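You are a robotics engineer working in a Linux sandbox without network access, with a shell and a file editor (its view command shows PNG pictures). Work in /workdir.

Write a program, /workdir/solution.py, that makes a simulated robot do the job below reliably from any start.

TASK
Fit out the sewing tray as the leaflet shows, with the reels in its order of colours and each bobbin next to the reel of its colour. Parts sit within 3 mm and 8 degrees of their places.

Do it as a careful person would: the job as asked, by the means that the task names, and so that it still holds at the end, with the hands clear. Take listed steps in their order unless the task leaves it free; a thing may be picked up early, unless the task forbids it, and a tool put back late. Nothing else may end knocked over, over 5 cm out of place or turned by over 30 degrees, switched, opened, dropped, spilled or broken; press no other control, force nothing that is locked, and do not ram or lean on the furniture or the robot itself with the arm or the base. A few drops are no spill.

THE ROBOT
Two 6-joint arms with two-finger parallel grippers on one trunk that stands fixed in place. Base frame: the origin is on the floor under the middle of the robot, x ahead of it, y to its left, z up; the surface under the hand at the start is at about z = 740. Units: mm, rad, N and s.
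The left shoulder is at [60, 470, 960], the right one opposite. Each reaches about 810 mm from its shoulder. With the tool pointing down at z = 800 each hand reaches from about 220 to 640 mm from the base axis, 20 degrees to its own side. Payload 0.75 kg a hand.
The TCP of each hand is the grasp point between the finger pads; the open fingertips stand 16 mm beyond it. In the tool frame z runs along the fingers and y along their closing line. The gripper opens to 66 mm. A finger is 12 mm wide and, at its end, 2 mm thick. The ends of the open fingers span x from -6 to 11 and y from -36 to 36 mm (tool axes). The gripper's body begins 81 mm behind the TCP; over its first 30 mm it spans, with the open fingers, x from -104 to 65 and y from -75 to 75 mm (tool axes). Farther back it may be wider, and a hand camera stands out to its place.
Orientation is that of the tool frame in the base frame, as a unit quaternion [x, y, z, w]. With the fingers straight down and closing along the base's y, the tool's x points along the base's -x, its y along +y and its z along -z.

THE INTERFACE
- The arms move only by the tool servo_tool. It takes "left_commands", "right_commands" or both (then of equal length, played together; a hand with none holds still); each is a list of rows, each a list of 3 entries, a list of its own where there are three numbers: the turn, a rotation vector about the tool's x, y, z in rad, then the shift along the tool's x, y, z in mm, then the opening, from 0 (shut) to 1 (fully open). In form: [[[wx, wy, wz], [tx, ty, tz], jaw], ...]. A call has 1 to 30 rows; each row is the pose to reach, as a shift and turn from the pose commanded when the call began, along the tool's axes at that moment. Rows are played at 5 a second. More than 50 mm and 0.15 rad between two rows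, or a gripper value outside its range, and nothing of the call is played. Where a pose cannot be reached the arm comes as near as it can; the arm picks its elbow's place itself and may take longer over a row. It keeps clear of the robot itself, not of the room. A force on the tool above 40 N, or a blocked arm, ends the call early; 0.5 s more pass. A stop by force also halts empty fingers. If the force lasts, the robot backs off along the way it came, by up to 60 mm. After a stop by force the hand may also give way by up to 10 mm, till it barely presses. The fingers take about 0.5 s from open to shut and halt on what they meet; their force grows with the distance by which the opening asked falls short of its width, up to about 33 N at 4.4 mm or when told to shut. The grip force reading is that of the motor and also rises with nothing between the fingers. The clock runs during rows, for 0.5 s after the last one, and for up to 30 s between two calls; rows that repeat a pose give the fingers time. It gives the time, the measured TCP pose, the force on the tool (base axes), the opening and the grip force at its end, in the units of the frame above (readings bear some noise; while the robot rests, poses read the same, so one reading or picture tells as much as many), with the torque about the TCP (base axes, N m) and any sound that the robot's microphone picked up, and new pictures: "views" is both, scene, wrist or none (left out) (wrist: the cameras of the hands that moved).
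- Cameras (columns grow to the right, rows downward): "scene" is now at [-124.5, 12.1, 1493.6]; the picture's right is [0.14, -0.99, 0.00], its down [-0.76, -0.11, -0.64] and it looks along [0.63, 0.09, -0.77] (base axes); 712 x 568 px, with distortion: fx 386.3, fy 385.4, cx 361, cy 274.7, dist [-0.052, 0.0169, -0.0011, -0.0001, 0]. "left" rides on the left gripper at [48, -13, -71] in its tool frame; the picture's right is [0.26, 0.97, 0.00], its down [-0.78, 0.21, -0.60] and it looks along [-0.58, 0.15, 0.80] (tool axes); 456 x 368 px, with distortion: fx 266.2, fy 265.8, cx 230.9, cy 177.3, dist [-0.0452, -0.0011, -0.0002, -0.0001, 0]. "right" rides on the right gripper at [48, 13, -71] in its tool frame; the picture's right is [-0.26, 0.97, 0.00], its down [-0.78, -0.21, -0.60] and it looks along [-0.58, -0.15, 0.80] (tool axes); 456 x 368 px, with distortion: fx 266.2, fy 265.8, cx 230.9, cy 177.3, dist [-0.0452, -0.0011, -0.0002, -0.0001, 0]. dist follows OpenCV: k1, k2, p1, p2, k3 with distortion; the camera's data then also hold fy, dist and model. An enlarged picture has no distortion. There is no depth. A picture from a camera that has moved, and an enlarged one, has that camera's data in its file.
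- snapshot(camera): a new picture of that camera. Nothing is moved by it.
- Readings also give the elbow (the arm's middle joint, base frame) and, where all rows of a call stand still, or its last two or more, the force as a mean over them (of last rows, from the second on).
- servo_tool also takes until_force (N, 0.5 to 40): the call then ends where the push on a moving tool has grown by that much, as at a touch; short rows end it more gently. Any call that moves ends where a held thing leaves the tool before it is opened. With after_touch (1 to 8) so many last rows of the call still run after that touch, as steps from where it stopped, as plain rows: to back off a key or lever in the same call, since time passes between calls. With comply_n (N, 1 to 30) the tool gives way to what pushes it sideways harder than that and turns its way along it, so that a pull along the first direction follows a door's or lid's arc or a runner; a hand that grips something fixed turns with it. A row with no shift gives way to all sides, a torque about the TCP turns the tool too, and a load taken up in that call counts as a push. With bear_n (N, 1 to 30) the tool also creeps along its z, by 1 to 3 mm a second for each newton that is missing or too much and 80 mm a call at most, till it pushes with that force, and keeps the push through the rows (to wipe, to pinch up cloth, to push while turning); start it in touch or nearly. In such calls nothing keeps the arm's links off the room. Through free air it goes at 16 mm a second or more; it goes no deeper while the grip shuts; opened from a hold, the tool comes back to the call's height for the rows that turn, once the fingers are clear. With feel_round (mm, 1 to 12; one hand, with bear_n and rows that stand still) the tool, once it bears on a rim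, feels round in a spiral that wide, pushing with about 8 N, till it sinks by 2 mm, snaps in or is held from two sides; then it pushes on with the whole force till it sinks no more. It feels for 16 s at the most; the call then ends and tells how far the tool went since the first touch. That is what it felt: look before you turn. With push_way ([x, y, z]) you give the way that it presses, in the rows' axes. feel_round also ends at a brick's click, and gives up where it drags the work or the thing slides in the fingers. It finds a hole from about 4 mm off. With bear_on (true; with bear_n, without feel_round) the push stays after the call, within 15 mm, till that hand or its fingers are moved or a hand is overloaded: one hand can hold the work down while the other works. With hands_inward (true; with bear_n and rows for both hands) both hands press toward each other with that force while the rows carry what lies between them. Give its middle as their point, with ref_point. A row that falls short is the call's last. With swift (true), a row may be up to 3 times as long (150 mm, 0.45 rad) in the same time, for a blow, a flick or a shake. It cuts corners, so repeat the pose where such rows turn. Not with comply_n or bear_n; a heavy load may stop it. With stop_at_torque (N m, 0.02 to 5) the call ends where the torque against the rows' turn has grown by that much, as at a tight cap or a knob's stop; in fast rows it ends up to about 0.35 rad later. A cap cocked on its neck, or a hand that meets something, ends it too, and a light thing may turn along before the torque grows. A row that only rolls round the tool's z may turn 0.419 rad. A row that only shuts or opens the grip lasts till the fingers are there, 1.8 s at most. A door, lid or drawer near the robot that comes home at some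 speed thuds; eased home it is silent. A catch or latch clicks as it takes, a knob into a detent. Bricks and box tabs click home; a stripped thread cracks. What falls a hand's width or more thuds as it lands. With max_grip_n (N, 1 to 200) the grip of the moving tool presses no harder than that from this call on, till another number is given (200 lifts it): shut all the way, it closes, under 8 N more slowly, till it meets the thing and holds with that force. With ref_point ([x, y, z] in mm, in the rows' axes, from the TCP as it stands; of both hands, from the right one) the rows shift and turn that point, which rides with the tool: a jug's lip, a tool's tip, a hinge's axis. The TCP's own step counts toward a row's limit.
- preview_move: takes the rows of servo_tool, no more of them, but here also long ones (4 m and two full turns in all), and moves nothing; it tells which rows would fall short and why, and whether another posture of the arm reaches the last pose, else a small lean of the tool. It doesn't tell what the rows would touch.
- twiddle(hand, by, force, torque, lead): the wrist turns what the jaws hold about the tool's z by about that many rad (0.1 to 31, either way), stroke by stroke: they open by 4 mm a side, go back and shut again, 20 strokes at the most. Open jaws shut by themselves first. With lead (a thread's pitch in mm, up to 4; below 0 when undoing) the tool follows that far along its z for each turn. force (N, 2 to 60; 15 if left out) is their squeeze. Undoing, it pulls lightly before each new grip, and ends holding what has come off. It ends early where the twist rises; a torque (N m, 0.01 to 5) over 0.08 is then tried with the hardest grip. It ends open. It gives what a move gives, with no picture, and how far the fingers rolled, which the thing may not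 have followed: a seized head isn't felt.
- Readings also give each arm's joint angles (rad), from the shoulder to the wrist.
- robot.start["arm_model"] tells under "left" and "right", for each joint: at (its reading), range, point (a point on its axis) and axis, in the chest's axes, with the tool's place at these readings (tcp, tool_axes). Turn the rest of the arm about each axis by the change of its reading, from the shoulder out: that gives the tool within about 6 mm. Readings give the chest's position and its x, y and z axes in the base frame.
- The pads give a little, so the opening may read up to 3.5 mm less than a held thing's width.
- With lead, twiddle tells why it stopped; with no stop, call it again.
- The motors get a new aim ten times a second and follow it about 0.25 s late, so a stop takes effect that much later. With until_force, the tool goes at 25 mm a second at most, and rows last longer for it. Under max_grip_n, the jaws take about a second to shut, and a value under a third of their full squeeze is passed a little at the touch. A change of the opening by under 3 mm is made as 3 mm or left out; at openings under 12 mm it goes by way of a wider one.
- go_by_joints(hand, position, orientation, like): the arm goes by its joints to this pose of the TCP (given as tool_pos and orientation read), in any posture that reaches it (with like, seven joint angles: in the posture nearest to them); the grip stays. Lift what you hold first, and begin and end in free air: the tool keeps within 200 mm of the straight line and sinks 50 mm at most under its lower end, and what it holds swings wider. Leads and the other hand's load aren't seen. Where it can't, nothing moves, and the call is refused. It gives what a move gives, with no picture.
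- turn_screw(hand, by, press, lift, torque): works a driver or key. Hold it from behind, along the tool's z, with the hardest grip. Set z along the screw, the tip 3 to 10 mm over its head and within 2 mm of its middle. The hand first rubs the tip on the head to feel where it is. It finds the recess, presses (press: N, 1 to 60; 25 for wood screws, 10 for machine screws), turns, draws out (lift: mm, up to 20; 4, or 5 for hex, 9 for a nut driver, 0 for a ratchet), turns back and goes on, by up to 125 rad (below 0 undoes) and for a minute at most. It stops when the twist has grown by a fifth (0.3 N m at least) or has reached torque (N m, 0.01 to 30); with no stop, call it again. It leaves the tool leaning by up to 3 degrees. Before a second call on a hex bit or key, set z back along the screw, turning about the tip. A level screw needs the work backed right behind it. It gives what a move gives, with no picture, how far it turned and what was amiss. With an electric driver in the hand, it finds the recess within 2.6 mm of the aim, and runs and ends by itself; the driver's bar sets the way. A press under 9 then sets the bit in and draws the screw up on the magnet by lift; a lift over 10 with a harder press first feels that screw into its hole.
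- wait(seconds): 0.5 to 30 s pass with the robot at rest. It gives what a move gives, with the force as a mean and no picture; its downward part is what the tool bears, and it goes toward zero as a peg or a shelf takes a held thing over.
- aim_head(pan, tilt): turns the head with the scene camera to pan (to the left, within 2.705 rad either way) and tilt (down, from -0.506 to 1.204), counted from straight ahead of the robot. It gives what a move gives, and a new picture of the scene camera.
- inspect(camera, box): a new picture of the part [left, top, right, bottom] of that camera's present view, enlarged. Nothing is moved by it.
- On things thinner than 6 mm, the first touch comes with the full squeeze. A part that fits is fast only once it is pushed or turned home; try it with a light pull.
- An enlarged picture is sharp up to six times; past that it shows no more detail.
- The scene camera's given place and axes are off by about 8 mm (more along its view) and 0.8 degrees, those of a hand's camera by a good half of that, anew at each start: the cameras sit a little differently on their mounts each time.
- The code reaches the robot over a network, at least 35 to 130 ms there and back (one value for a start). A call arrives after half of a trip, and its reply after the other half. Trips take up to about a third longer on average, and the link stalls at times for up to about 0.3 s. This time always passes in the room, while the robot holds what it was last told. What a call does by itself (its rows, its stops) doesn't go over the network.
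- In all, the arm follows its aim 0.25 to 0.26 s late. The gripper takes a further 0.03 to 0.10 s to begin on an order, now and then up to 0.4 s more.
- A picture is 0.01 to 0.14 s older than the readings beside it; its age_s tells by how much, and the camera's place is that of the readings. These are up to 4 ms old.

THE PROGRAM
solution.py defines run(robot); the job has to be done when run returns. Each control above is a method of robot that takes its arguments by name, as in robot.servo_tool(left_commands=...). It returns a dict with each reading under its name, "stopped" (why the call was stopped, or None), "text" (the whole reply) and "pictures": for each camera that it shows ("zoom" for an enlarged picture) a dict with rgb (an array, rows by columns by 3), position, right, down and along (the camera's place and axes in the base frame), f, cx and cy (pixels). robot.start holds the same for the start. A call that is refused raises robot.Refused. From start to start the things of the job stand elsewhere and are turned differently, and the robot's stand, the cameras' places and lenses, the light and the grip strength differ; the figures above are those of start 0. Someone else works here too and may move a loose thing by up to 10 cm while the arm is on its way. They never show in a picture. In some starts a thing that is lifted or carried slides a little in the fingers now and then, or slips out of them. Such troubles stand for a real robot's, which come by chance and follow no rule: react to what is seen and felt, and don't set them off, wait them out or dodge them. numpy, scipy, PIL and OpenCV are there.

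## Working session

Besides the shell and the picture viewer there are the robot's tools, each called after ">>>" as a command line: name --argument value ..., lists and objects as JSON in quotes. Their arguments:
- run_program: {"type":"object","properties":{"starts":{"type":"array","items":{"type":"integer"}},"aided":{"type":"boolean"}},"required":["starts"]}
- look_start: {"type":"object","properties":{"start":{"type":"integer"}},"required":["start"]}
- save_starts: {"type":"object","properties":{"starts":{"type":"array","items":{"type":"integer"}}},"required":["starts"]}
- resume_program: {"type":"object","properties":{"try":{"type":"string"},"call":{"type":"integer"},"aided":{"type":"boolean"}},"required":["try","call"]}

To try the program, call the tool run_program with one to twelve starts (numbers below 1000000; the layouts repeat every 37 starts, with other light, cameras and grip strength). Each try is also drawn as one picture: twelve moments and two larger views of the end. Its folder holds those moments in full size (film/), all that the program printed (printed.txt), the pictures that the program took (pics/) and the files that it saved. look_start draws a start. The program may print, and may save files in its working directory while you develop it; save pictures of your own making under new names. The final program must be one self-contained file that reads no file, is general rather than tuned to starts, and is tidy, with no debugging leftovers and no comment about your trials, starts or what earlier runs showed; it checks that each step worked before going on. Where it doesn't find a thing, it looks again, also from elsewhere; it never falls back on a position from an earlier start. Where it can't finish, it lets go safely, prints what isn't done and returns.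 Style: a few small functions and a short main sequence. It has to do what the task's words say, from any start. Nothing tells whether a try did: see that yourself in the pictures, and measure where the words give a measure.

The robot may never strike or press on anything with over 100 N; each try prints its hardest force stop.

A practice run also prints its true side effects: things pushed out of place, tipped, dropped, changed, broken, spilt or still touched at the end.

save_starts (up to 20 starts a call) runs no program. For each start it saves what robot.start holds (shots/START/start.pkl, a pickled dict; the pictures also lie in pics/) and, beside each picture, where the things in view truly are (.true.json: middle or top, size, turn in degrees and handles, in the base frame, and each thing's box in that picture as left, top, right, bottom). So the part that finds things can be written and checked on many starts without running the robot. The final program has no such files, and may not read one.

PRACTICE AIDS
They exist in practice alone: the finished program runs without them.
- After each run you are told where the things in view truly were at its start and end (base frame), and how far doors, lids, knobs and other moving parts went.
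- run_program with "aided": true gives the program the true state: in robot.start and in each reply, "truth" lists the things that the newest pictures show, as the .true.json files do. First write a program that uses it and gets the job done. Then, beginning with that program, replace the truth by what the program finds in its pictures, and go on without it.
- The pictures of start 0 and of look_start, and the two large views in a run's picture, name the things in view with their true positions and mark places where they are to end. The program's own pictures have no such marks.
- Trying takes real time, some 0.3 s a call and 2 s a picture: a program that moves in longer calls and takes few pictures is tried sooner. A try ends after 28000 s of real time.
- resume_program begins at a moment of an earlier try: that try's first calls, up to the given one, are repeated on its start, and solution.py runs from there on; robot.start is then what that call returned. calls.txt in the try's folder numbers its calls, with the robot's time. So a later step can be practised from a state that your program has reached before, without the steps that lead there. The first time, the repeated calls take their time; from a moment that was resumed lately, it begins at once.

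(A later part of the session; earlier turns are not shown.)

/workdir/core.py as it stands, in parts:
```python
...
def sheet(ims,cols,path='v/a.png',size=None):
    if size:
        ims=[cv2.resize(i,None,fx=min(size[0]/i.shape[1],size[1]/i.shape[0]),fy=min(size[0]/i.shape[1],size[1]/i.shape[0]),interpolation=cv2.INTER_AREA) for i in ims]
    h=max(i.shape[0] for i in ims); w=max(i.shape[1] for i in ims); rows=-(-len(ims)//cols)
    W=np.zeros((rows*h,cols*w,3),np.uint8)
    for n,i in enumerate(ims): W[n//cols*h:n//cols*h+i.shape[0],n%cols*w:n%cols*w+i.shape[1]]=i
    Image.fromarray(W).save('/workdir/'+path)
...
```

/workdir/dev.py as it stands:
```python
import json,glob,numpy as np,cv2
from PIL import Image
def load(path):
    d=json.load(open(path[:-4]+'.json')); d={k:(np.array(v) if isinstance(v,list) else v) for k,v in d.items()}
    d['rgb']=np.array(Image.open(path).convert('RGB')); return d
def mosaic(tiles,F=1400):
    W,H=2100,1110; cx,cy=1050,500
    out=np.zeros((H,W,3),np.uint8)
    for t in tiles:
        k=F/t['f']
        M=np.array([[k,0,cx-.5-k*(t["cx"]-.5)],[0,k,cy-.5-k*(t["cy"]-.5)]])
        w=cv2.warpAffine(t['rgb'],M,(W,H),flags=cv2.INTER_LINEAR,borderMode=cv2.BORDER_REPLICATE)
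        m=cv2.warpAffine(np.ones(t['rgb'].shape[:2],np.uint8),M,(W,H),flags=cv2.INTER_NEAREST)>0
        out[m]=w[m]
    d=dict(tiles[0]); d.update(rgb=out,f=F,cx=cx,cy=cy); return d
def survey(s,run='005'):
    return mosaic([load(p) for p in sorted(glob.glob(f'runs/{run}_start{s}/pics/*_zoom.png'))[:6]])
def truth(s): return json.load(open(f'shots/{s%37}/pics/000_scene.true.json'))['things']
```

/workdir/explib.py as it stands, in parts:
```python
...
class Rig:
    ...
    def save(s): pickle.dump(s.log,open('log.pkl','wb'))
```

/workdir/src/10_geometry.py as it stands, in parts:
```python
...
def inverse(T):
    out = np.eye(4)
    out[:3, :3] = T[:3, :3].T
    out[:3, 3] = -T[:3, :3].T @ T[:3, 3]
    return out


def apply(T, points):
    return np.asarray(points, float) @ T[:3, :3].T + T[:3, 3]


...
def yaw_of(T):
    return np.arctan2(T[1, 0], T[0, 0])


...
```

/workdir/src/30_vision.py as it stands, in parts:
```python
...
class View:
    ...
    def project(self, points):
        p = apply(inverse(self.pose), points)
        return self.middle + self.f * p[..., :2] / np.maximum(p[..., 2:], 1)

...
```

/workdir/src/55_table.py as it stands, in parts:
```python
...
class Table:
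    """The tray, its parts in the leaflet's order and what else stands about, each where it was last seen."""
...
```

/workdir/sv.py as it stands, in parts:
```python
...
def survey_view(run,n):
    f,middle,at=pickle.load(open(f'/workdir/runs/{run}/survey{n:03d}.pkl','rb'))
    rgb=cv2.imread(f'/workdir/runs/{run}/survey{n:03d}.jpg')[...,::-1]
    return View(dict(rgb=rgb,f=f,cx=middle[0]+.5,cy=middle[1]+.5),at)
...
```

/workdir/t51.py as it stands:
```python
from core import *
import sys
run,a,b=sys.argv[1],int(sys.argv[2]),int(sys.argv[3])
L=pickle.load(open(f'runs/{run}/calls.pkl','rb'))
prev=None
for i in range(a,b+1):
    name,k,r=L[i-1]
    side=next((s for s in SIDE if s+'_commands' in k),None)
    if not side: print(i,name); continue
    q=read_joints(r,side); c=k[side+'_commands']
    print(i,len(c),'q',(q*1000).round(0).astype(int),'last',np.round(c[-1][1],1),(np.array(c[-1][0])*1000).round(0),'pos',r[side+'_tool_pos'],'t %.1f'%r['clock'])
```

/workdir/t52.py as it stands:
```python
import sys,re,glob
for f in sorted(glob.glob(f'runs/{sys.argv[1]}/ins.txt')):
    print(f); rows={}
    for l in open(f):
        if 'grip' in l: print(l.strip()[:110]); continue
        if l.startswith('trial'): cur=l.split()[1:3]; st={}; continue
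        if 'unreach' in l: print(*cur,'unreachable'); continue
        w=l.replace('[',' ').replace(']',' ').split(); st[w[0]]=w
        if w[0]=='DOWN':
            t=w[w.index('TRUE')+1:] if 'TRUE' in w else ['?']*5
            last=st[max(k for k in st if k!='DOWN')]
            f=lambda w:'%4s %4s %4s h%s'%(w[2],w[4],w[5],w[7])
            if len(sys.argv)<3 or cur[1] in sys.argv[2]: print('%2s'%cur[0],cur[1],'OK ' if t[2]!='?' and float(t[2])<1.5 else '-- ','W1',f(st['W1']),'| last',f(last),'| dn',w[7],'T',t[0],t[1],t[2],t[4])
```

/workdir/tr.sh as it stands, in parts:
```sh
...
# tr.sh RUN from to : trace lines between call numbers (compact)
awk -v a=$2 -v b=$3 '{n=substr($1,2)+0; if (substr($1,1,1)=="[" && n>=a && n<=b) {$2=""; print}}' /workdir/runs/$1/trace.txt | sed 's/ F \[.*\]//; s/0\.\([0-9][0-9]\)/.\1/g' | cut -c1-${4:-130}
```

```bash
cd /workdir
for s in 11 14; do echo == $s; grep -n "TROUBLE\|PLAN\|STOPPED" runs/019_start$s/trace.txt | sed 's/  */ /g' | cut -c1-130 | head -34; done
```

```text
== 11
8:[28 85s] PLAN long divider right tilt -10 cost 1.3 grip [ 0. -0. 17.48] from [375.26 37.5 745. ] VIA [ 350. -120.]
33:[53 134s] PLAN long divider right tilt -20 cost 0.1 grip [-25. 0. 18.07] from [ 350.15 -118.67 740. ] 
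61:[80 188s] PLAN short divider right tilt -25 cost 0.1 grip [-32. 0. 19.28] from [332.3 33.34 745. ] 
99:[114 276s] TROUBLE it does not go in
100:[114 276s] TROUBLE a pose is out of reach
101:[114 276s] TROUBLE a pose is out of reach
102:[114 276s] TROUBLE a pose is out of reach
133:[148 335s] PLAN short divider right tilt -25 cost 0.1 grip [-32. 0. 19.28] from [ 408.85 -329.24 740. ] 
174:[185 420s] TROUBLE it does not go in
198:[208 465s] PLAN short divider right tilt -10 cost 0.1 grip [19. -0. 18.48] from [294.97 29.99 745. ] 
236:[246 546s] TROUBLE it does not go in
237:[246 546s] TROUBLE a pose is out of reach
238:[246 546s] TROUBLE a pose is out of reach
239:[246 546s] TROUBLE a pose is out of reach
275:[281 633s] PLAN short divider right tilt -20 cost 0.1 grip [19. -0. 19.07] from [ 469.95 -388.46 740. ] 
303:[310 680s] PLAN short divider right tilt -20 cost 0.1 grip [-32. 0. 19.07] from [ 318.76 -148.81 740. ] 
341:[346 751s] TROUBLE it does not go in
351:[361 779s] STOPPED servo_tool stopped in row 9 (right hand): the held thing left the tool; the commanded pose is now the measu
352:[361 779s] TROUBLE the arm stopped: stopped in row 9 (right hand): the held thing left the tool; the commanded pose is now the
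353:[361 779s] TROUBLE it slipped out of the fingers
357:[372 791s] PLAN short divider right tilt -20 cost 0.1 grip [-32. 0. 19.07] from [ 415.09 -329.23 740. ] 
392:[406 862s] TROUBLE it does not go in
415:[430 899s] PLAN short divider right tilt 10 cost 0.1 grip [19. -0. 18.48] from [ 411.51 -329.65 740. ] 
450:[461 966s] TROUBLE it does not go in
474:[486 1008s] PLAN red reel left tilt -10 cost 0.3 grip [-0. -0. 34.48] from [543.42 321.32 740. ] VIA [320. -60.]
499:[514 1055s] PLAN red reel right tilt 0 cost 0.1 grip [ 0. 0. 33.7] from [319.95 -59.22 740. ] 
524:[544 1102s] PLAN blue reel left tilt -10 cost 0.3 grip [ 0. -0. 34.48] from [583.03 169.92 740. ] VIA [320. -60.]
549:[571 1145s] PLAN blue reel right tilt -0 cost 0.1 grip [-0. 0. 33.7] from [320.35 -58.28 740. ] 
577:[603 1197s] PLAN yellow reel left tilt 55 cost 0.1 grip [-0. 0. 35.37] from [669.35 366.58 740. ] 
606:[631 1242s] PLAN green reel left tilt -40 cost 0.1 grip [-0. -0. 35.58] from [511.8 212.33 740. ] 
631:[658 1285s] PLAN purple reel left tilt -30 cost 0.1 grip [ 0. 0. 35.44] from [624.45 233.67 740. ] 
659:[688 1335s] PLAN rail left tilt 0 cost 1.5 grip [ 0. 0. 25.7] from [472.44 395.62 740. ] VIA [350. 180.]
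684:[712 1368s] PLAN rail right tilt 30 cost 0.2 grip [-17. 0. 27.44] from [349.29 180.11 740. ] 
709:[742 1422s] PLAN red bobbin right tilt -30 cost 0.1 grip [ 0. -0. 10.44] from [292.84 165.7 740. ] 
== 14
8:[30 81s] PLAN long divider right tilt -10 cost 0.2 grip [ 0. -0. 17.48] from [ 376.32 -133.19 745. ] 
36:[60 147s] PLAN short divider right tilt 10 cost 0.1 grip [-19. 0. 18.48] from [ 337.25 -132.24 745. ] 
61:[88 211s] TROUBLE a pose is out of reach
62:[88 211s] TROUBLE a pose is out of reach
63:[88 211s] TROUBLE a pose is out of reach
64:[88 211s] TROUBLE a pose is out of reach
87:[108 249s] PLAN short divider right tilt 10 cost 0.1 grip [19. -0. 18.48] from [ 439.8 -270.47 740. ] 
122:[142 324s] TROUBLE it does not go in
144:[166 367s] PLAN short divider right tilt -10 cost 0.1 grip [-19. -0. 18.48] from [ 294.91 -131.75 745. ] 
179:[199 442s] TROUBLE it does not go in
201:[223 484s] PLAN short divider right tilt -10 cost 0.1 grip [-19. 0. 18.48] from [ 409.74 -387.7 740. ] 
236:[253 544s] TROUBLE it does not go in
259:[277 583s] PLAN short divider right tilt 0 cost 0.1 grip [19. -0. 17.7] from [ 410.68 -210.22 740. ] 
287:[303 633s] TROUBLE a pose is out of reach
310:[327 673s] PLAN short divider right tilt 0 cost 0.1 grip [19. -0. 17.7] from [ 379.62 -240.93 740. ] 
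345:[357 724s] TROUBLE it does not go in
368:[382 761s] PLAN short divider right tilt 0 cost 0.1 grip [19. -0. 17.7] from [ 380.9 -240.38 740. ] 
393:[406 796s] PLAN short divider right tilt -10 cost 0.1 grip [-19. 0. 18.48] from [ 438.62 -388.63 740. ] 
428:[439 854s] TROUBLE it does not go in
450:[463 893s] PLAN short divider right tilt 0 cost 0.1 grip [-19. 0. 17.7] from [ 470.11 -357.78 740. ] 
485:[493 948s] TROUBLE it does not go in
508:[518 991s] PLAN short divider right tilt -10 cost 0.1 grip [19. -0. 18.48] from [ 440.69 -326.74 740. ] 
546:[554 1056s] TROUBLE it does not go in
567:[578 1092s] PLAN short divider right tilt -0 cost 0.1 grip [-19. 0. 17.7] from [ 467.06 -359.51 740. ] 
602:[609 1148s] TROUBLE it does not go in
625:[631 1177s] PLAN red reel left tilt -10 cost 0.4 grip [-0. -0. 34.48] from [537.1 254.87 740. ] VIA [320. 30.]
650:[655 1207s] PLAN red reel right tilt -10 cost 0.2 grip [-0. 0. 34.48] from [321.57 29.62 740. ] 
675:[683 1250s] PLAN blue reel left tilt -20 cost 0.3 grip [-0. 0. 35.07] from [617.68 146.15 740. ] VIA [320. 30.]
700:[708 1283s] PLAN blue reel right tilt -10 cost 0.3 grip [ 0. 0. 34.48] from [320.34 30.98 740. ] 
725:[738 1331s] PLAN yellow reel left tilt 0 cost 0.3 grip [ 0. -0. 33.7] from [544.16 352.92 740. ] VIA [320. 30.]
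750:[764 1369s] PLAN yellow reel right tilt -10 cost 0.2 grip [-0. 0. 34.48] from [320.83 29.43 740. ] 
775:[790 1411s] PLAN green reel left tilt 55 cost 0.1 grip [ 0. -0. 35.37] from [524.26 151.39 740. ] 
807:[825 1493s] TROUBLE a pose is out of reach
832:[852 1539s] PLAN green reel left tilt -0 cost 0.4 grip [ 0. -0. 33.7] from [471.83 389.41 740. ] VIA [320. 30.]
```

```bash
cd /workdir && export OMP_NUM_THREADS=1 && python3 t51.py 019_start11 112 114 | cut -c1-60; python3 t51.py 019_start14 86 88| cut -c1-60; python3 t51.py 019_start14 819 825| cut -c1-60; sed -n 795,808p runs/019_start14/trace.txt | sed 's/  */ /g' | cut -c1-150; grep -n "TROUBLE\|PLAN\|STOPPED" runs/019_start14/trace.txt | sed 's/  */ /g' | cut -c1-130 | tail -n +35 | grep -B1 TROUBLE; for s in 3 12 21; do echo == $s; grep "TROUBLE\|PLAN\|STOPPED\|SOUND" runs/019_start$s/trace.txt | sed 's/  */ /g' | cut -c1-120 | grep -B1 "TROUBLE\|STOPPED\|SOUND" | grep -v "^--\|does not go\|PLAN short" | awk '!s[$3$4$5$6$7]++' | head -20; done
```

```text
112 snapshot
113 6 q [  755  1191   450  -106  1220 -2714] last [ 28.9  -
114 snapshot
86 snapshot
87 5 q [ 694 1186  417   12 1515  447] last [ -6.4   1.9 -21
88 snapshot
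819 5 q [-1054  1128   770   342   333  -318] last [-17.7  -
820 snapshot
821 14 q [-1049  1228   491   159   630  -133] last [26.3 -0
822 11 q [-1050  1227   490   147   637  -124] last [ 1.  -0
823 11 q [-1048  1228   494   148   623  -126] last [0.7 0.2
824 4 q [-1049  1225   515   157   588  -131] last [ 6.1 -0.
825 snapshot
[816 1464s] held 0.57 -0.1 -0.0 0.1 | 1 -5 -2
[816 1464s] LAND green reel h 32.9 err -1.1 -0.2 32.8 | -14 3 -3 F [ 1.4 -3. -1.1] w 25.2
[818 1478s] look 283 l corr 0.2 -0.5 -0.0 | 2 1 -1 trat:0.71 lond:0.96 shod:0.99 yelr:0.44 pinp:0.99 canc:0.81
[818 1478s] held 0.67 -0.0 0.0 -0.0 | 0 -0 0
[818 1478s] LAND green reel h 33.8 err -0.7 -4.0 33.8 | -143 2 -3 F [ 2.6 -6.7 3.3] w 25.2
[820 1481s] look 284 l corr -0.2 0.1 -0.4 | 1 1 1 trat:0.77 lond:0.94 shod:0.99 yelr:0.44 pinp:0.99 canc:0.88
[820 1481s] held 0.68 -0.1 0.0 0.1 | -0 4 0
[820 1481s] LAND green reel h 34.1 err -0.2 -1.9 34.1 | -128 0 -3 F [ 3.9 -10. -3.9] w 25.2
[823 1490s] reach 3 miss 1.8 0.0 0.9 -3.1 | 2 -0 -3 run-in 0 w 25.2
[825 1493s] look 285 l corr 1.1 -0.3 -0.9 | 4 -2 3 trat:0.76 lond:0.94 shod:0.99 yelr:0.04 pinp:1.00 canc:1.00
[825 1493s] held 0.60 -0.1 0.0 0.1 | -1 5 1
[825 1493s] LAND green reel h 32.6 err -0.1 0.1 32.6 | -18 1 -8 F [ 2.4 -5.3 4.5] w 25.2
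[825 1493s] TROUBLE a pose is out of reach
[835 1509s] survey 286
963:[988 1778s] PLAN red bobbin right tilt -35 cost 0.1 grip [ 0. 0. 10.54] from [328.5 170.44 740. ] 
970:[996 1791s] TROUBLE it is not where it should be
975:[1007 1808s] PLAN red bobbin right tilt -35 cost 0.1 grip [-0. -0. 10.54] from [329.22 169.53 740. ] 
982:[1015 1822s] TROUBLE it is not where it should be
== 3
[29 82s] PLAN long divider right tilt 40 cost 0.1 grip [70. -0. 18.58] from [442.27 13.85 745. ] 
[128 305s] STOPPED servo_tool stopped in row 16 (right hand): the force on the tool passed its limit at 40 N (the readin
[128 305s] TROUBLE the arm stopped: stopped in row 16 (right hand): the force on the tool passed its limit at 40 N (the 
[153 346s] TROUBLE it is not where it should be
[303 609s] PLAN green reel right tilt -40 cost 0.1 grip [ 0. 0. 35.58] from [291.6 -0.4 740. ] 
[657 1217s] PLAN purple bobbin left tilt 50 cost 0.1 grip [-0. -0. 10.49] from [345.11 294.87 740. ] 
[699 1281s] TROUBLE no grip reaches it
== 12
[437 791s] PLAN rail right tilt -10 cost 0.2 grip [ 0. -0. 26.48] from [289.41 30.23 740. ] 
[443 800s] TROUBLE it is not where it should be
== 21
[29 88s] PLAN long divider left tilt -40 cost 0.1 grip [-75. 0. 18.58] from [434.61 -58.41 745. ] 
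[304 640s] TROUBLE it is not where it should be
[886 1583s] PLAN yellow bobbin left tilt -30 cost 0.1 grip [-0. -0. 10.44] from [527.42 226.16 740. ] 
```

```bash
cd /workdir && export OMP_NUM_THREADS=1 && sed -n 963,970p runs/019_start14/trace.txt | sed 's/  */ /g' | cut -c1-150; grep -A7 "^\[437 " runs/019_start12/trace.txt | sed 's/  */ /g' | cut -c1-150 | tail -8
```

```text
[988 1778s] PLAN red bobbin right tilt -35 cost 0.1 grip [ 0. 0. 10.54] from [328.5 170.44 740. ] 
[992 1787s] look 346 r corr -0.3 -0.4 -0.0 | 1 -1 -0 redb:0.98 purb:0.99
[993 1788s] reach 1 miss 0.3 0.2 -0.2 0.1 | -2 1 -3 run-in 0 w 33.3
[994 1789s] look 347 r corr -0.0 -0.1 0.2 | -0 0 -0 redb:0.66
[995 1790s] reach 1 miss 1.0 -0.9 0.2 -0.2 | 4 -3 3 run-in 0 w 33.3
[996 1791s] look 348 r corr 0.0 0.0 0.0 | 0 0 0 redb:0.00
[996 1791s] presence -0.06 red bobbin
[996 1791s] TROUBLE it is not where it should be
[437 791s] PLAN rail right tilt -10 cost 0.2 grip [ 0. -0. 26.48] from [289.41 30.23 740. ] 
[441 798s] look 160 r corr 0.1 -0.3 -0.4 | 0 -1 1 racr:0.99 rair:0.49
[442 799s] reach 1 miss 1.7 0.4 -0.1 3.3 | -3 7 0 run-in 0 w 38.4
[443 800s] look 161 r corr 0.0 0.0 0.0 | 0 0 0 racr:0.00 rair:0.00
[443 800s] TROUBLE it is not where it should be
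[453 811s] survey 162
[453 813s] UPDATE lond:p0.49 rair:0.76 shod:p0.38 shod:p0.59 blob:0.95 pinp:0.87 canc:0.78 ribr:0.87 neec:0.90 redr:p0.49 blur:p0.42 yelr:p0.49 grer:p
[453 813s] moved tray 558.9 -168.1 740.0 | -0 -0 -1540 -> 561.9 -167.5 740.0 | -0 -0 -1547 
```

```bash
cd /workdir && export OMP_NUM_THREADS=1 && python3 lk.py 019_start14 347 348 && cp v/a.png v/b.png && python3 lk.py 019_start12 160 161 && python3 -c "
from PIL import Image
a,b=Image.open('v/b.png'),Image.open('v/a.png'); w=Image.new('RGB',(a.width,2*a.height)); w.paste(a,(0,0)); w.paste(b,(0,a.height)); w.resize((1300,int(1300*w.height/w.width))).save('v/a.png')"
```

```text
(no output)
```

View /workdir/v/a.png

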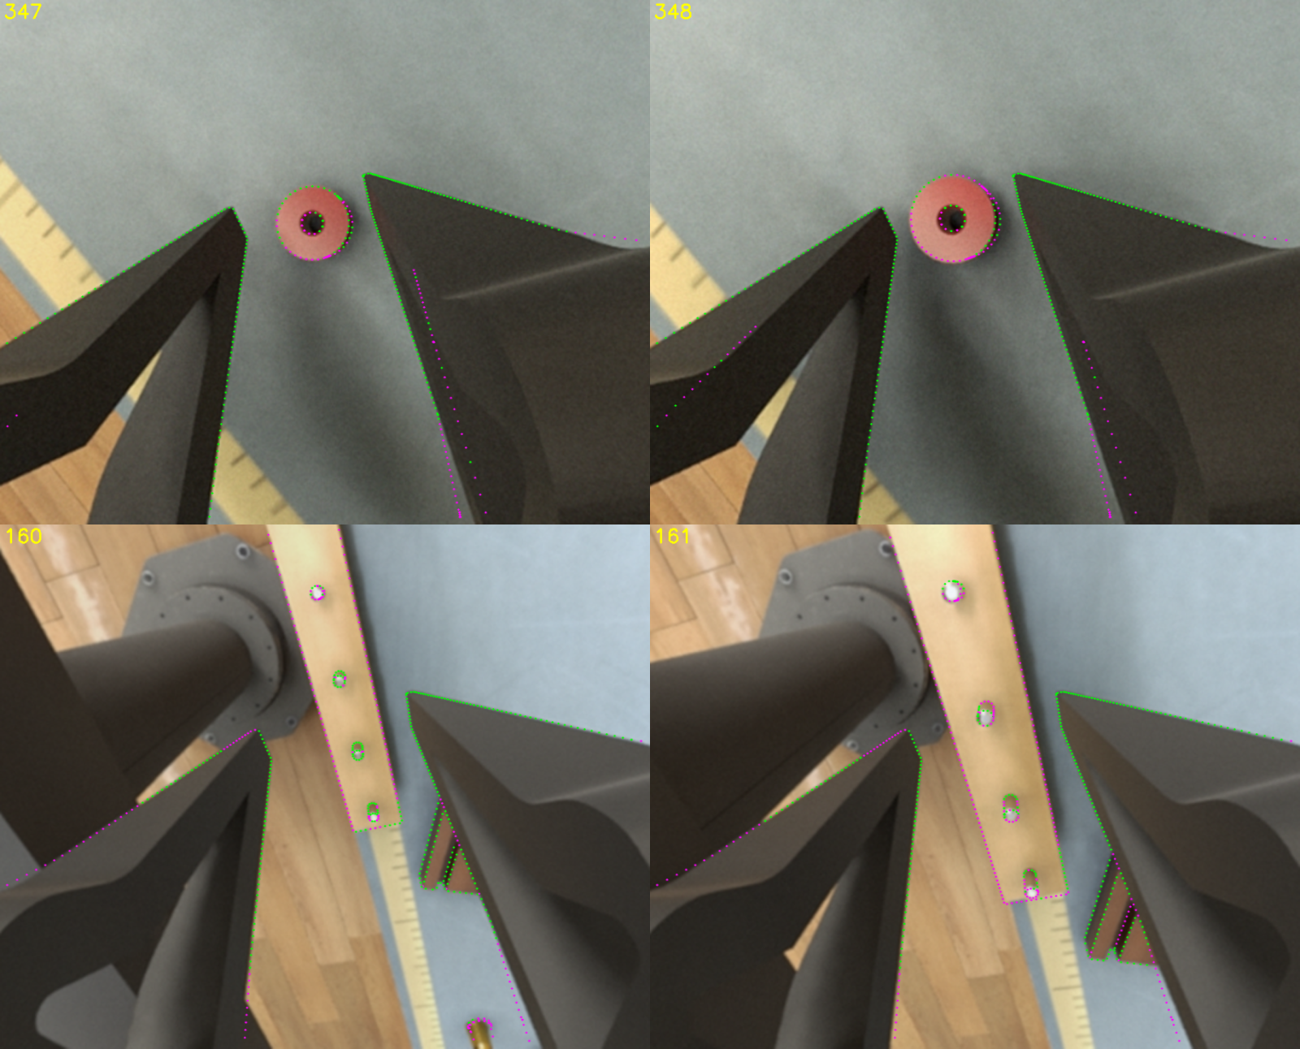

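```bash
cd /workdir && export OMP_NUM_THREADS=1 && cat t24.py | head -30; python3 - <<'E'
from core import *
T=pickle.load(open('v/tables.pkl','rb'))
print(type(T), type(T[0]), list(T[0])[:10] if isinstance(T[0],dict) else '')
E
```

```text
from core import *
import sys,core
class R: pass
def mk(s):
    r=R(); r.start=pickle.load(open(f'shots/{s}/start.pkl','rb')); return [Hand(r,h) for h in SIDE]
def table(s):
    W=pickle.load(open('v/tables.pkl','rb'))
    if s in W: return W[s]
    T=W[0]; tr=truth(s); tp=lambda t,z=0: upright(*t['centre'][:2],740+z,np.radians(t['yaw']))
    T.tray.pose=tp(tr[0]); T.rack.pose=tp(tr[3]); T.parts[8].pose=tp(tr[4]); T.leaflet.pose=upright(max(tr[0]['centre'][0]+150,700),0)@pose(turn=(0,.51,0))
    for p,t in zip(T.parts[3:8],[t for t in tr if 'reel' in t['name']]): p.pose=tp(t)
    for p,t in zip(T.parts[9:14],[t for t in tr if 'wound' in t['name']]): p.pose=tp(t)
    for i,p in enumerate(T.parts[14:]): p.pose=upright(300+90*(i%3),-450-90*(i//3))
    return T
for s in map(int,sys.argv[1:]):
    H=mk(s); T=table(s); o=[]; t0=time.time(); n=0
    while (p:=next_part(H,T)):
        if any(q.due() for q in T.parts[:T.parts.index(p)]): o.append('^')
        for k in range(4):
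            try: hand,grip,spot=plan(H,T,p)
            except Trouble as e: o.append(p.name+' FAIL'); break
            tilt=np.degrees(np.arcsin(-grip[2,0])); n+=1
            if tilt>52 or spot is not None and (p.long or k) or abs(apply(grip,PAD)[0])>60: o.append(f'{p.name[:3]}{p.name.split()[-1][0]}:{hand.side[0]}{tilt:+.0f}/{apply(grip,PAD)[0]:.0f}'+('' if spot is None else '@'))
            if spot is None: break
            p.ride(None); p.pose=spot
        p.ride(None); p.pose=p.goal(); p.ride(p.base)
    print(s,n,'%ds'%(time.time()-t0),' '.join(o),flush=True)
<class 'dict'> <class 'core.Table'> 
```

```bash
cd /workdir && cat t23.py sv.py dev.py | cut -c1-220
```

```text
from core import *
import dev
from multiprocessing import Pool
_place=Finder.place; _find=Finder.find; o=[]
def find(self,g,*a,**k):
    r=_find(self,g,*a,**k); o.append(f'{r[0]:.2f}'[1:]); return r
Finder.find=find
def one(s):
    v=View(dev.survey(s)); t0=time.time(); o.clear()
    W=Table(v); T=truth(s); e=[np.round(b.centre()[:2]-t['centre'][:2]) for b,t in ((W.tray,T[0]),(W.parts[0],T[1]),(W.parts[8],T[4]))]
    print(s,' '.join(o),int(time.time()-t0),*e,''.join(p.name[0] for p in W.parts[3:8]),flush=True)
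    return W
if __name__=='__main__':
    with Pool(2) as p: R=p.map(one,range(12))
    pickle.dump(dict(enumerate(R)),open('v/tables.pkl','wb')); print([p.name for p in sorted(R[0].parts[3:],key=lambda p:-p.reach)])
"""restore a saved survey: (view, table before update)"""
from core import *
def table_from(s):
    T=Table.__new__(Table); T.tray,T.rack,T.leaflet=Body('tray',tray_solids()),Body('rack',rack_solids()),Body('leaflet',leaflet_solids()); T.tape=Body('tape',[box((-10,10),(-500,500),(0,0.05),'tape')])
    T.parts=sum(make_steps(T.tray,THREADS),[])
    T.bodies=[T.tray,T.rack,T.leaflet,T.tape]+T.parts; pool=list(T.bodies); B=[]
    for name,at,lost in zip(s['names'],s['poses'],s['lost']):
        b=next(b for b in pool if b.name==name); pool.remove(b); b.pose=at; b.lost=lost; B.append(b)
    for b,c in zip(B,s['carriers']):
        if c is not None: b.ride(B[c])
    T.head_error=s['camera']; return T
def survey_view(run,n):
    f,middle,at=pickle.load(open(f'/workdir/runs/{run}/survey{n:03d}.pkl','rb'))
    rgb=cv2.imread(f'/workdir/runs/{run}/survey{n:03d}.jpg')[...,::-1]
    return View(dict(rgb=rgb,f=f,cx=middle[0]+.5,cy=middle[1]+.5),at)
def survey_of(run,n):
    return survey_view(run,n),table_from(pickle.load(open(f'/workdir/runs/{run}/before{n:03d}.pkl','rb')))
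import json,glob,numpy as np,cv2
from PIL import Image
def load(path):
    d=json.load(open(path[:-4]+'.json')); d={k:(np.array(v) if isinstance(v,list) else v) for k,v in d.items()}
    d['rgb']=np.array(Image.open(path).convert('RGB')); return d
def mosaic(tiles,F=1400):
    W,H=2100,1110; cx,cy=1050,500
    out=np.zeros((H,W,3),np.uint8)
    for t in tiles:
        k=F/t['f']
        M=np.array([[k,0,cx-.5-k*(t["cx"]-.5)],[0,k,cy-.5-k*(t["cy"]-.5)]])
        w=cv2.warpAffine(t['rgb'],M,(W,H),flags=cv2.INTER_LINEAR,borderMode=cv2.BORDER_REPLICATE)
        m=cv2.warpAffine(np.ones(t['rgb'].shape[:2],np.uint8),M,(W,H),flags=cv2.INTER_NEAREST)>0
        out[m]=w[m]
    d=dict(tiles[0]); d.update(rgb=out,f=F,cx=cx,cy=cy); return d
def survey(s,run='005'):
    return mosaic([load(p) for p in sorted(glob.glob(f'runs/{run}_start{s}/pics/*_zoom.png'))[:6]])
def truth(s): return json.load(open(f'shots/{s%37}/pics/000_scene.true.json'))['things']
```

```bash
cd /workdir && export OMP_NUM_THREADS=1 && python3 - <<'E'
from core import *
import glob
seen={}
for d in sorted(glob.glob('runs/01[4-9]_*')+glob.glob('runs/02*')):
    s=int(d.split('start')[1]); f=sorted(glob.glob(d+'/look*.pkl'))
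    if not f: continue
    s0,_=pickle.load(open(f[0],'rb')); P=dict(zip(s0['names'],s0['poses'])); t=P['tape']
    inv=inverse(t); xs={n:(inv@p)[0,3] for n,p in P.items() if n not in('tape',)}
    m=min(xs,key=xs.get); seen[s]='%d: tape x%.0f y%.0f yaw%.0f min %s %.0f leaf %.0f'%(s,t[0,3],t[1,3],np.degrees(yaw_of(t)),m,xs[m],xs['leaflet'])
W=pickle.load(open('v/tables.pkl','rb'))
for s,T in W.items():
    if s not in seen: t=T.tape.pose; seen[s]='%d: tape x%.0f y%.0f yaw%.0f'%(s,t[0,3],t[1,3],np.degrees(yaw_of(t)))
print('\n'.join(seen[s] for s in sorted(seen)))
from sv import *
ims=[]
for run in('019_start12','019_start33','019_start21','019_start3'):
    v=survey_view(run,1); s0,_=pickle.load(open(sorted(glob.glob(f'runs/{run}/look*.pkl'))[0],'rb')); t=dict(zip(s0['names'],s0['poses']))['tape']
    im=v.rgb.astype(np.uint8).copy()
    for x in(-10,10):
        p=v.project(apply(t,[(x,-500,0),(x,500,0)])).astype(int); cv2.line(im,tuple(p[0]),tuple(p[1]),(255,0,0),2)
    ims.append(im)
sheet(ims,2,size=(760,410))
E
```

```text
0: tape x249 y115 yaw1 min purple bobbin 20 leaf 447
1: tape x247 y3 yaw0 min needle case 32 leaf 454
2: tape x246 y-101 yaw-0 min pincushion 42 leaf 457
3: tape x298 y-42 yaw0 min rail 47 leaf 446
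4: tape x255 y34 yaw-0 min short divider 38 leaf 442
5: tape x246 y11 yaw-0 min rail 33 leaf 444
6: tape x298 y-40 yaw1 min short divider 20 leaf 450
7: tape x297 y57 yaw-1 min canister 16 leaf 392
8: tape x246 y-113 yaw-0 min thimble 17 leaf 453
9: tape x248 y-91 yaw-0
10: tape x249 y2 yaw-1
11: tape x241 y-55 yaw0 min block 52 leaf 449
12: tape x298 y208 yaw-1 min purple bobbin 24 leaf 461
14: tape x250 y-61 yaw-0 min needle case 27 leaf 430
21: tape x309 y-39 yaw0 min rail 28 leaf 456
33: tape x241 y90 yaw0 min rail -5 leaf 464
```

View /workdir/v/a.png

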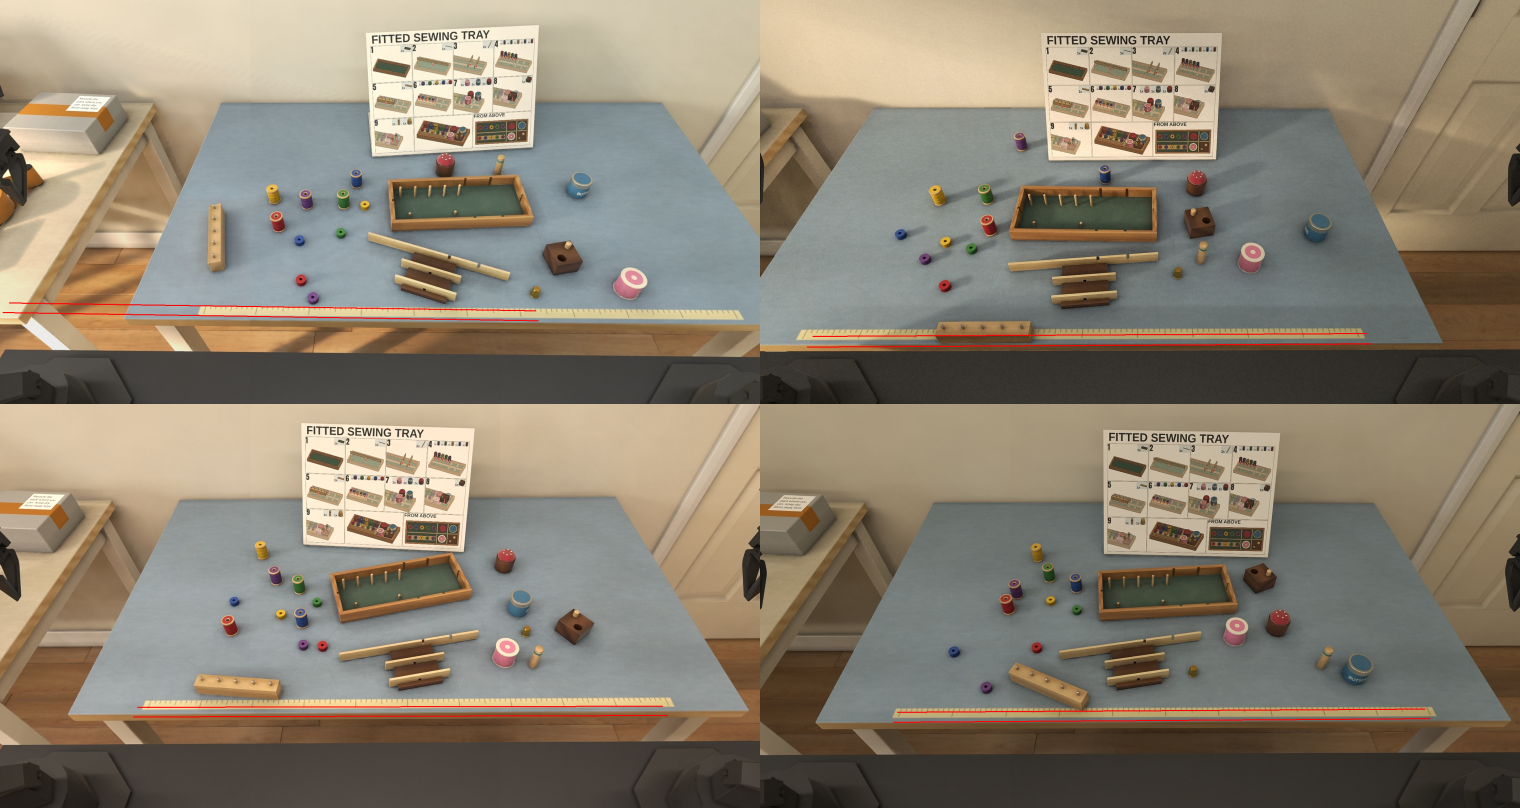

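```bash
cd /workdir && export OMP_NUM_THREADS=1
grep -B9 -A3 "^\[128 305s\] STOPPED" runs/019_start3/trace.txt | sed 's/  */ /g' | cut -c1-260; python3 t51.py 019_start3 124 131 | cut -c1-150; grep -A12 "^\[657 " runs/019_start3/trace.txt | grep -v "held" | sed 's/  */ /g' | cut -c1-150 | tail -6; grep "RELEASED" runs/019_start3/trace.txt | sed 's/  */ /g' | cut -c1-90; grep "UPDATE\|moved" runs/019_start3/trace.txt | tail -22 | head -8| sed 's/  */ /g' | cut -c1-250
```

```text
[121 290s] held 0.50 -0.1 0.2 0.0 | 0 -1 1
[121 290s] LAND long divider h 20.3 err -1.1 2.0 19.7 | 7 4 0 F [-1.2 0.6 0.7] w 4.0
[123 293s] look 37 r corr 0.1 -0.2 -0.5 | 0 -1 0 trat:0.64 ribr:0.47 blob:1.00
[123 293s] held 0.35 -0.0 -0.2 -0.0 | 3 1 -5
[123 293s] LAND long divider h 23.2 err -1.5 10.4 20.9 | 47 16 10 F [-4.1 -4.4 11.9] w 4.2
[125 296s] look 38 r corr -0.0 0.1 0.6 | -1 -0 -0 trat:0.62 ribr:0.52 blob:1.00
[125 296s] held 0.45 -0.1 0.1 0.0 | 1 -0 1
[125 296s] LAND long divider h 34.8 err -1.1 12.6 32.6 | 53 15 3 F [10.2 3.4 -2. ] w 4.0
[125 296s] TROUBLE it does not go in
[128 305s] STOPPED servo_tool stopped in row 16 (right hand): the force on the tool passed its limit at 40 N (the readings are from after the stop); the commanded pose is now the measured one | clock: 290.2 left_tool_pos: [295.4, 559.8, 1057.1] left_orientatio
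[128 305s] TROUBLE the arm stopped: stopped in row 16 (right hand): the force on the tool passed its limit at 40 N (the readings are from after the stop); the commanded pose is now the measured one
[135 313s] survey 39
[135 314s] UPDATE rair:0.83 shod:0.85 shod:0.85 blob:0.98 pinp:0.91 canc:0.80 ribr:0.88 neec:0.89 redr:0.89 blur:0.81 yelr:0.75 grer:0.87 purr:0.87 thit:0.83 redb:0.97 blub:0.96 yelb:0.97 greb:0.96 purb:0.96
124 5 q [ 314 1140  613  593 1225 1639] last [ 31.5  14.2 -45.6] [-56.  19. -41.] pos [627.4, -175.2, 811.2] t 279.1
125 snapshot
126 9 q [ 314 1102  550  577 1304 1698] last [ 23.5   4.4 -37.6] [-6.  2. -7.] pos [629.5, -174.7, 852.7] t 281.9
127 17 q [ -52  306 1314  262 1423  578] last [-123.8 -105.5 -284.5] [ 124. -363. -843.] pos [528.8, -443.2, 1021.1] t 286.1
128 16 q [-354 -394 1898   38 1489 -304] last [ 114.9 -213.   -85.4] [ 293.   12. -648.] pos [314.6, -556.2, 1082.5] t 290.2
129 aim_head
130 inspect
131 inspect
[667 1231s] look 223 l corr 0.2 -0.0 -0.4 | 0 -0 0 purb:0.88
[669 1232s] look 224 l corr 0.0 -0.0 -0.0 | 0 0 -0 purb:0.76
[674 1243s] look 225 l corr -4.1 0.6 -0.2 | -2 -9 -4 trat:0.45 grer:0.04 purr:0.10 rair:0.03 greb:0.06 pinp:0.30 blob:0.53
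[674 1243s] LAND purple bobbin h 39.8 err -1.6 0.1 39.7 | 2 10 -1 F [-6.5 6.1 1.2] w 19.0
[676 1247s] reach 2 miss 1.3 -1.2 0.5 0.4 | 6 -2 -1 run-in 0 w 19.0
[677 1248s] look 226 l corr 0.0 0.0 0.0 | 0 0 0 trat:0.00 grer:0.00 purr:0.00 rair:0.00 yelb:0.00 greb:0.00 pinp:0.00 blob:0.00
[87 212s] RELEASED long divider 0.2 -0.7 -0.0 | 0 -0 6 False
[150 339s] RELEASED long divider -1.4 -1.1 -0.0 | 0 -0 -2 False
[233 508s] RELEASED long divider -1.1 -1.8 -0.0 | -0 0 -4 False
[277 573s] RELEASED yellow reel -0.0 0.0 0.0 | -0 -0 0 True
[303 608s] RELEASED green reel 0.8 1.4 0.0 | 0 -0 -0 False
[354 683s] RELEASED green reel -0.0 -0.0 0.0 | 0 -0 -0 True
[384 729s] RELEASED red reel -0.0 0.0 0.0 | 0 0 -0 True
[430 813s] RELEASED blue reel -0.0 0.0 0.0 | -0 -0 -0 True
[456 853s] RELEASED purple reel 0.6 -0.5 0.0 | -0 -0 -0 False
[485 904s] RELEASED purple reel 0.0 0.0 0.0 | -0 0 -0 True
[520 965s] RELEASED rail 0.0 0.0 0.0 | -0 0 -0 True
[548 1008s] RELEASED red bobbin -0.0 0.0 0.0 | 0 0 -0 True
[578 1052s] RELEASED blue bobbin -0.0 -0.0 0.0 | -0 -0 0 True
[632 1181s] RELEASED yellow bobbin 0.0 0.0 0.0 | 0 0 -0 True
[657 1217s] RELEASED green bobbin 0.0 0.0 0.0 | 0 -0 -0 True
[690 1270s] RELEASED purple bobbin -0.0 0.0 0.0 | 0 -0 -0 True
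[783 1390s] moved blue bobbin 592.8 49.8 740.0 | -0 0 0 -> 588.1 53.4 740.0 | 0 -0 0 
[790 1399s] UPDATE lond:0.52 rair:p0.31 shod:0.83 shod:0.88 blob:0.98 pinp:0.91 canc:0.83 ribr:0.89 neec:0.89 redr:p0.55 blur:p0.44 yelr:p0.53 grer:p0.46 purr:p0.45 thit:0.83 redb:p0.68 blub:0.38 yelb:p-0.24 greb:p-0.12
[790 1399s] moved tray 590.4 -41.8 740.0 | 0 -0 -1467 -> 591.6 -43.1 740.0 | 0 -0 -1467 
[790 1399s] moved rack 401.7 7.6 740.0 | 0 0 -1396 -> 403.1 6.2 740.0 | 0 0 -1398 
[797 1409s] UPDATE lond:0.14 rair:p0.31 shod:0.84 shod:0.87 blob:0.97 pinp:0.91 canc:0.79 ribr:0.87 neec:0.92 redr:p0.56 blur:p0.44 yelr:p0.53 grer:p0.47 purr:p0.45 thit:0.86 redb:p0.68 blub:0.00 yelb:p-0.22 greb:p-0.11 lond:p0.54 blub:p0.55
[797 1409s] moved tray 591.6 -43.1 740.0 | 0 -0 -1467 -> 593.3 -43.3 740.0 | -0 -0 -1466 
[797 1409s] moved rack 403.1 6.2 740.0 | 0 0 -1398 -> 404.9 6.1 740.0 | 0 0 -1398 
[797 1409s] moved blue bobbin 588.1 53.4 740.0 | 0 -0 0 -> 591.4 48.7 740.0 | 0 -0 -0 
```

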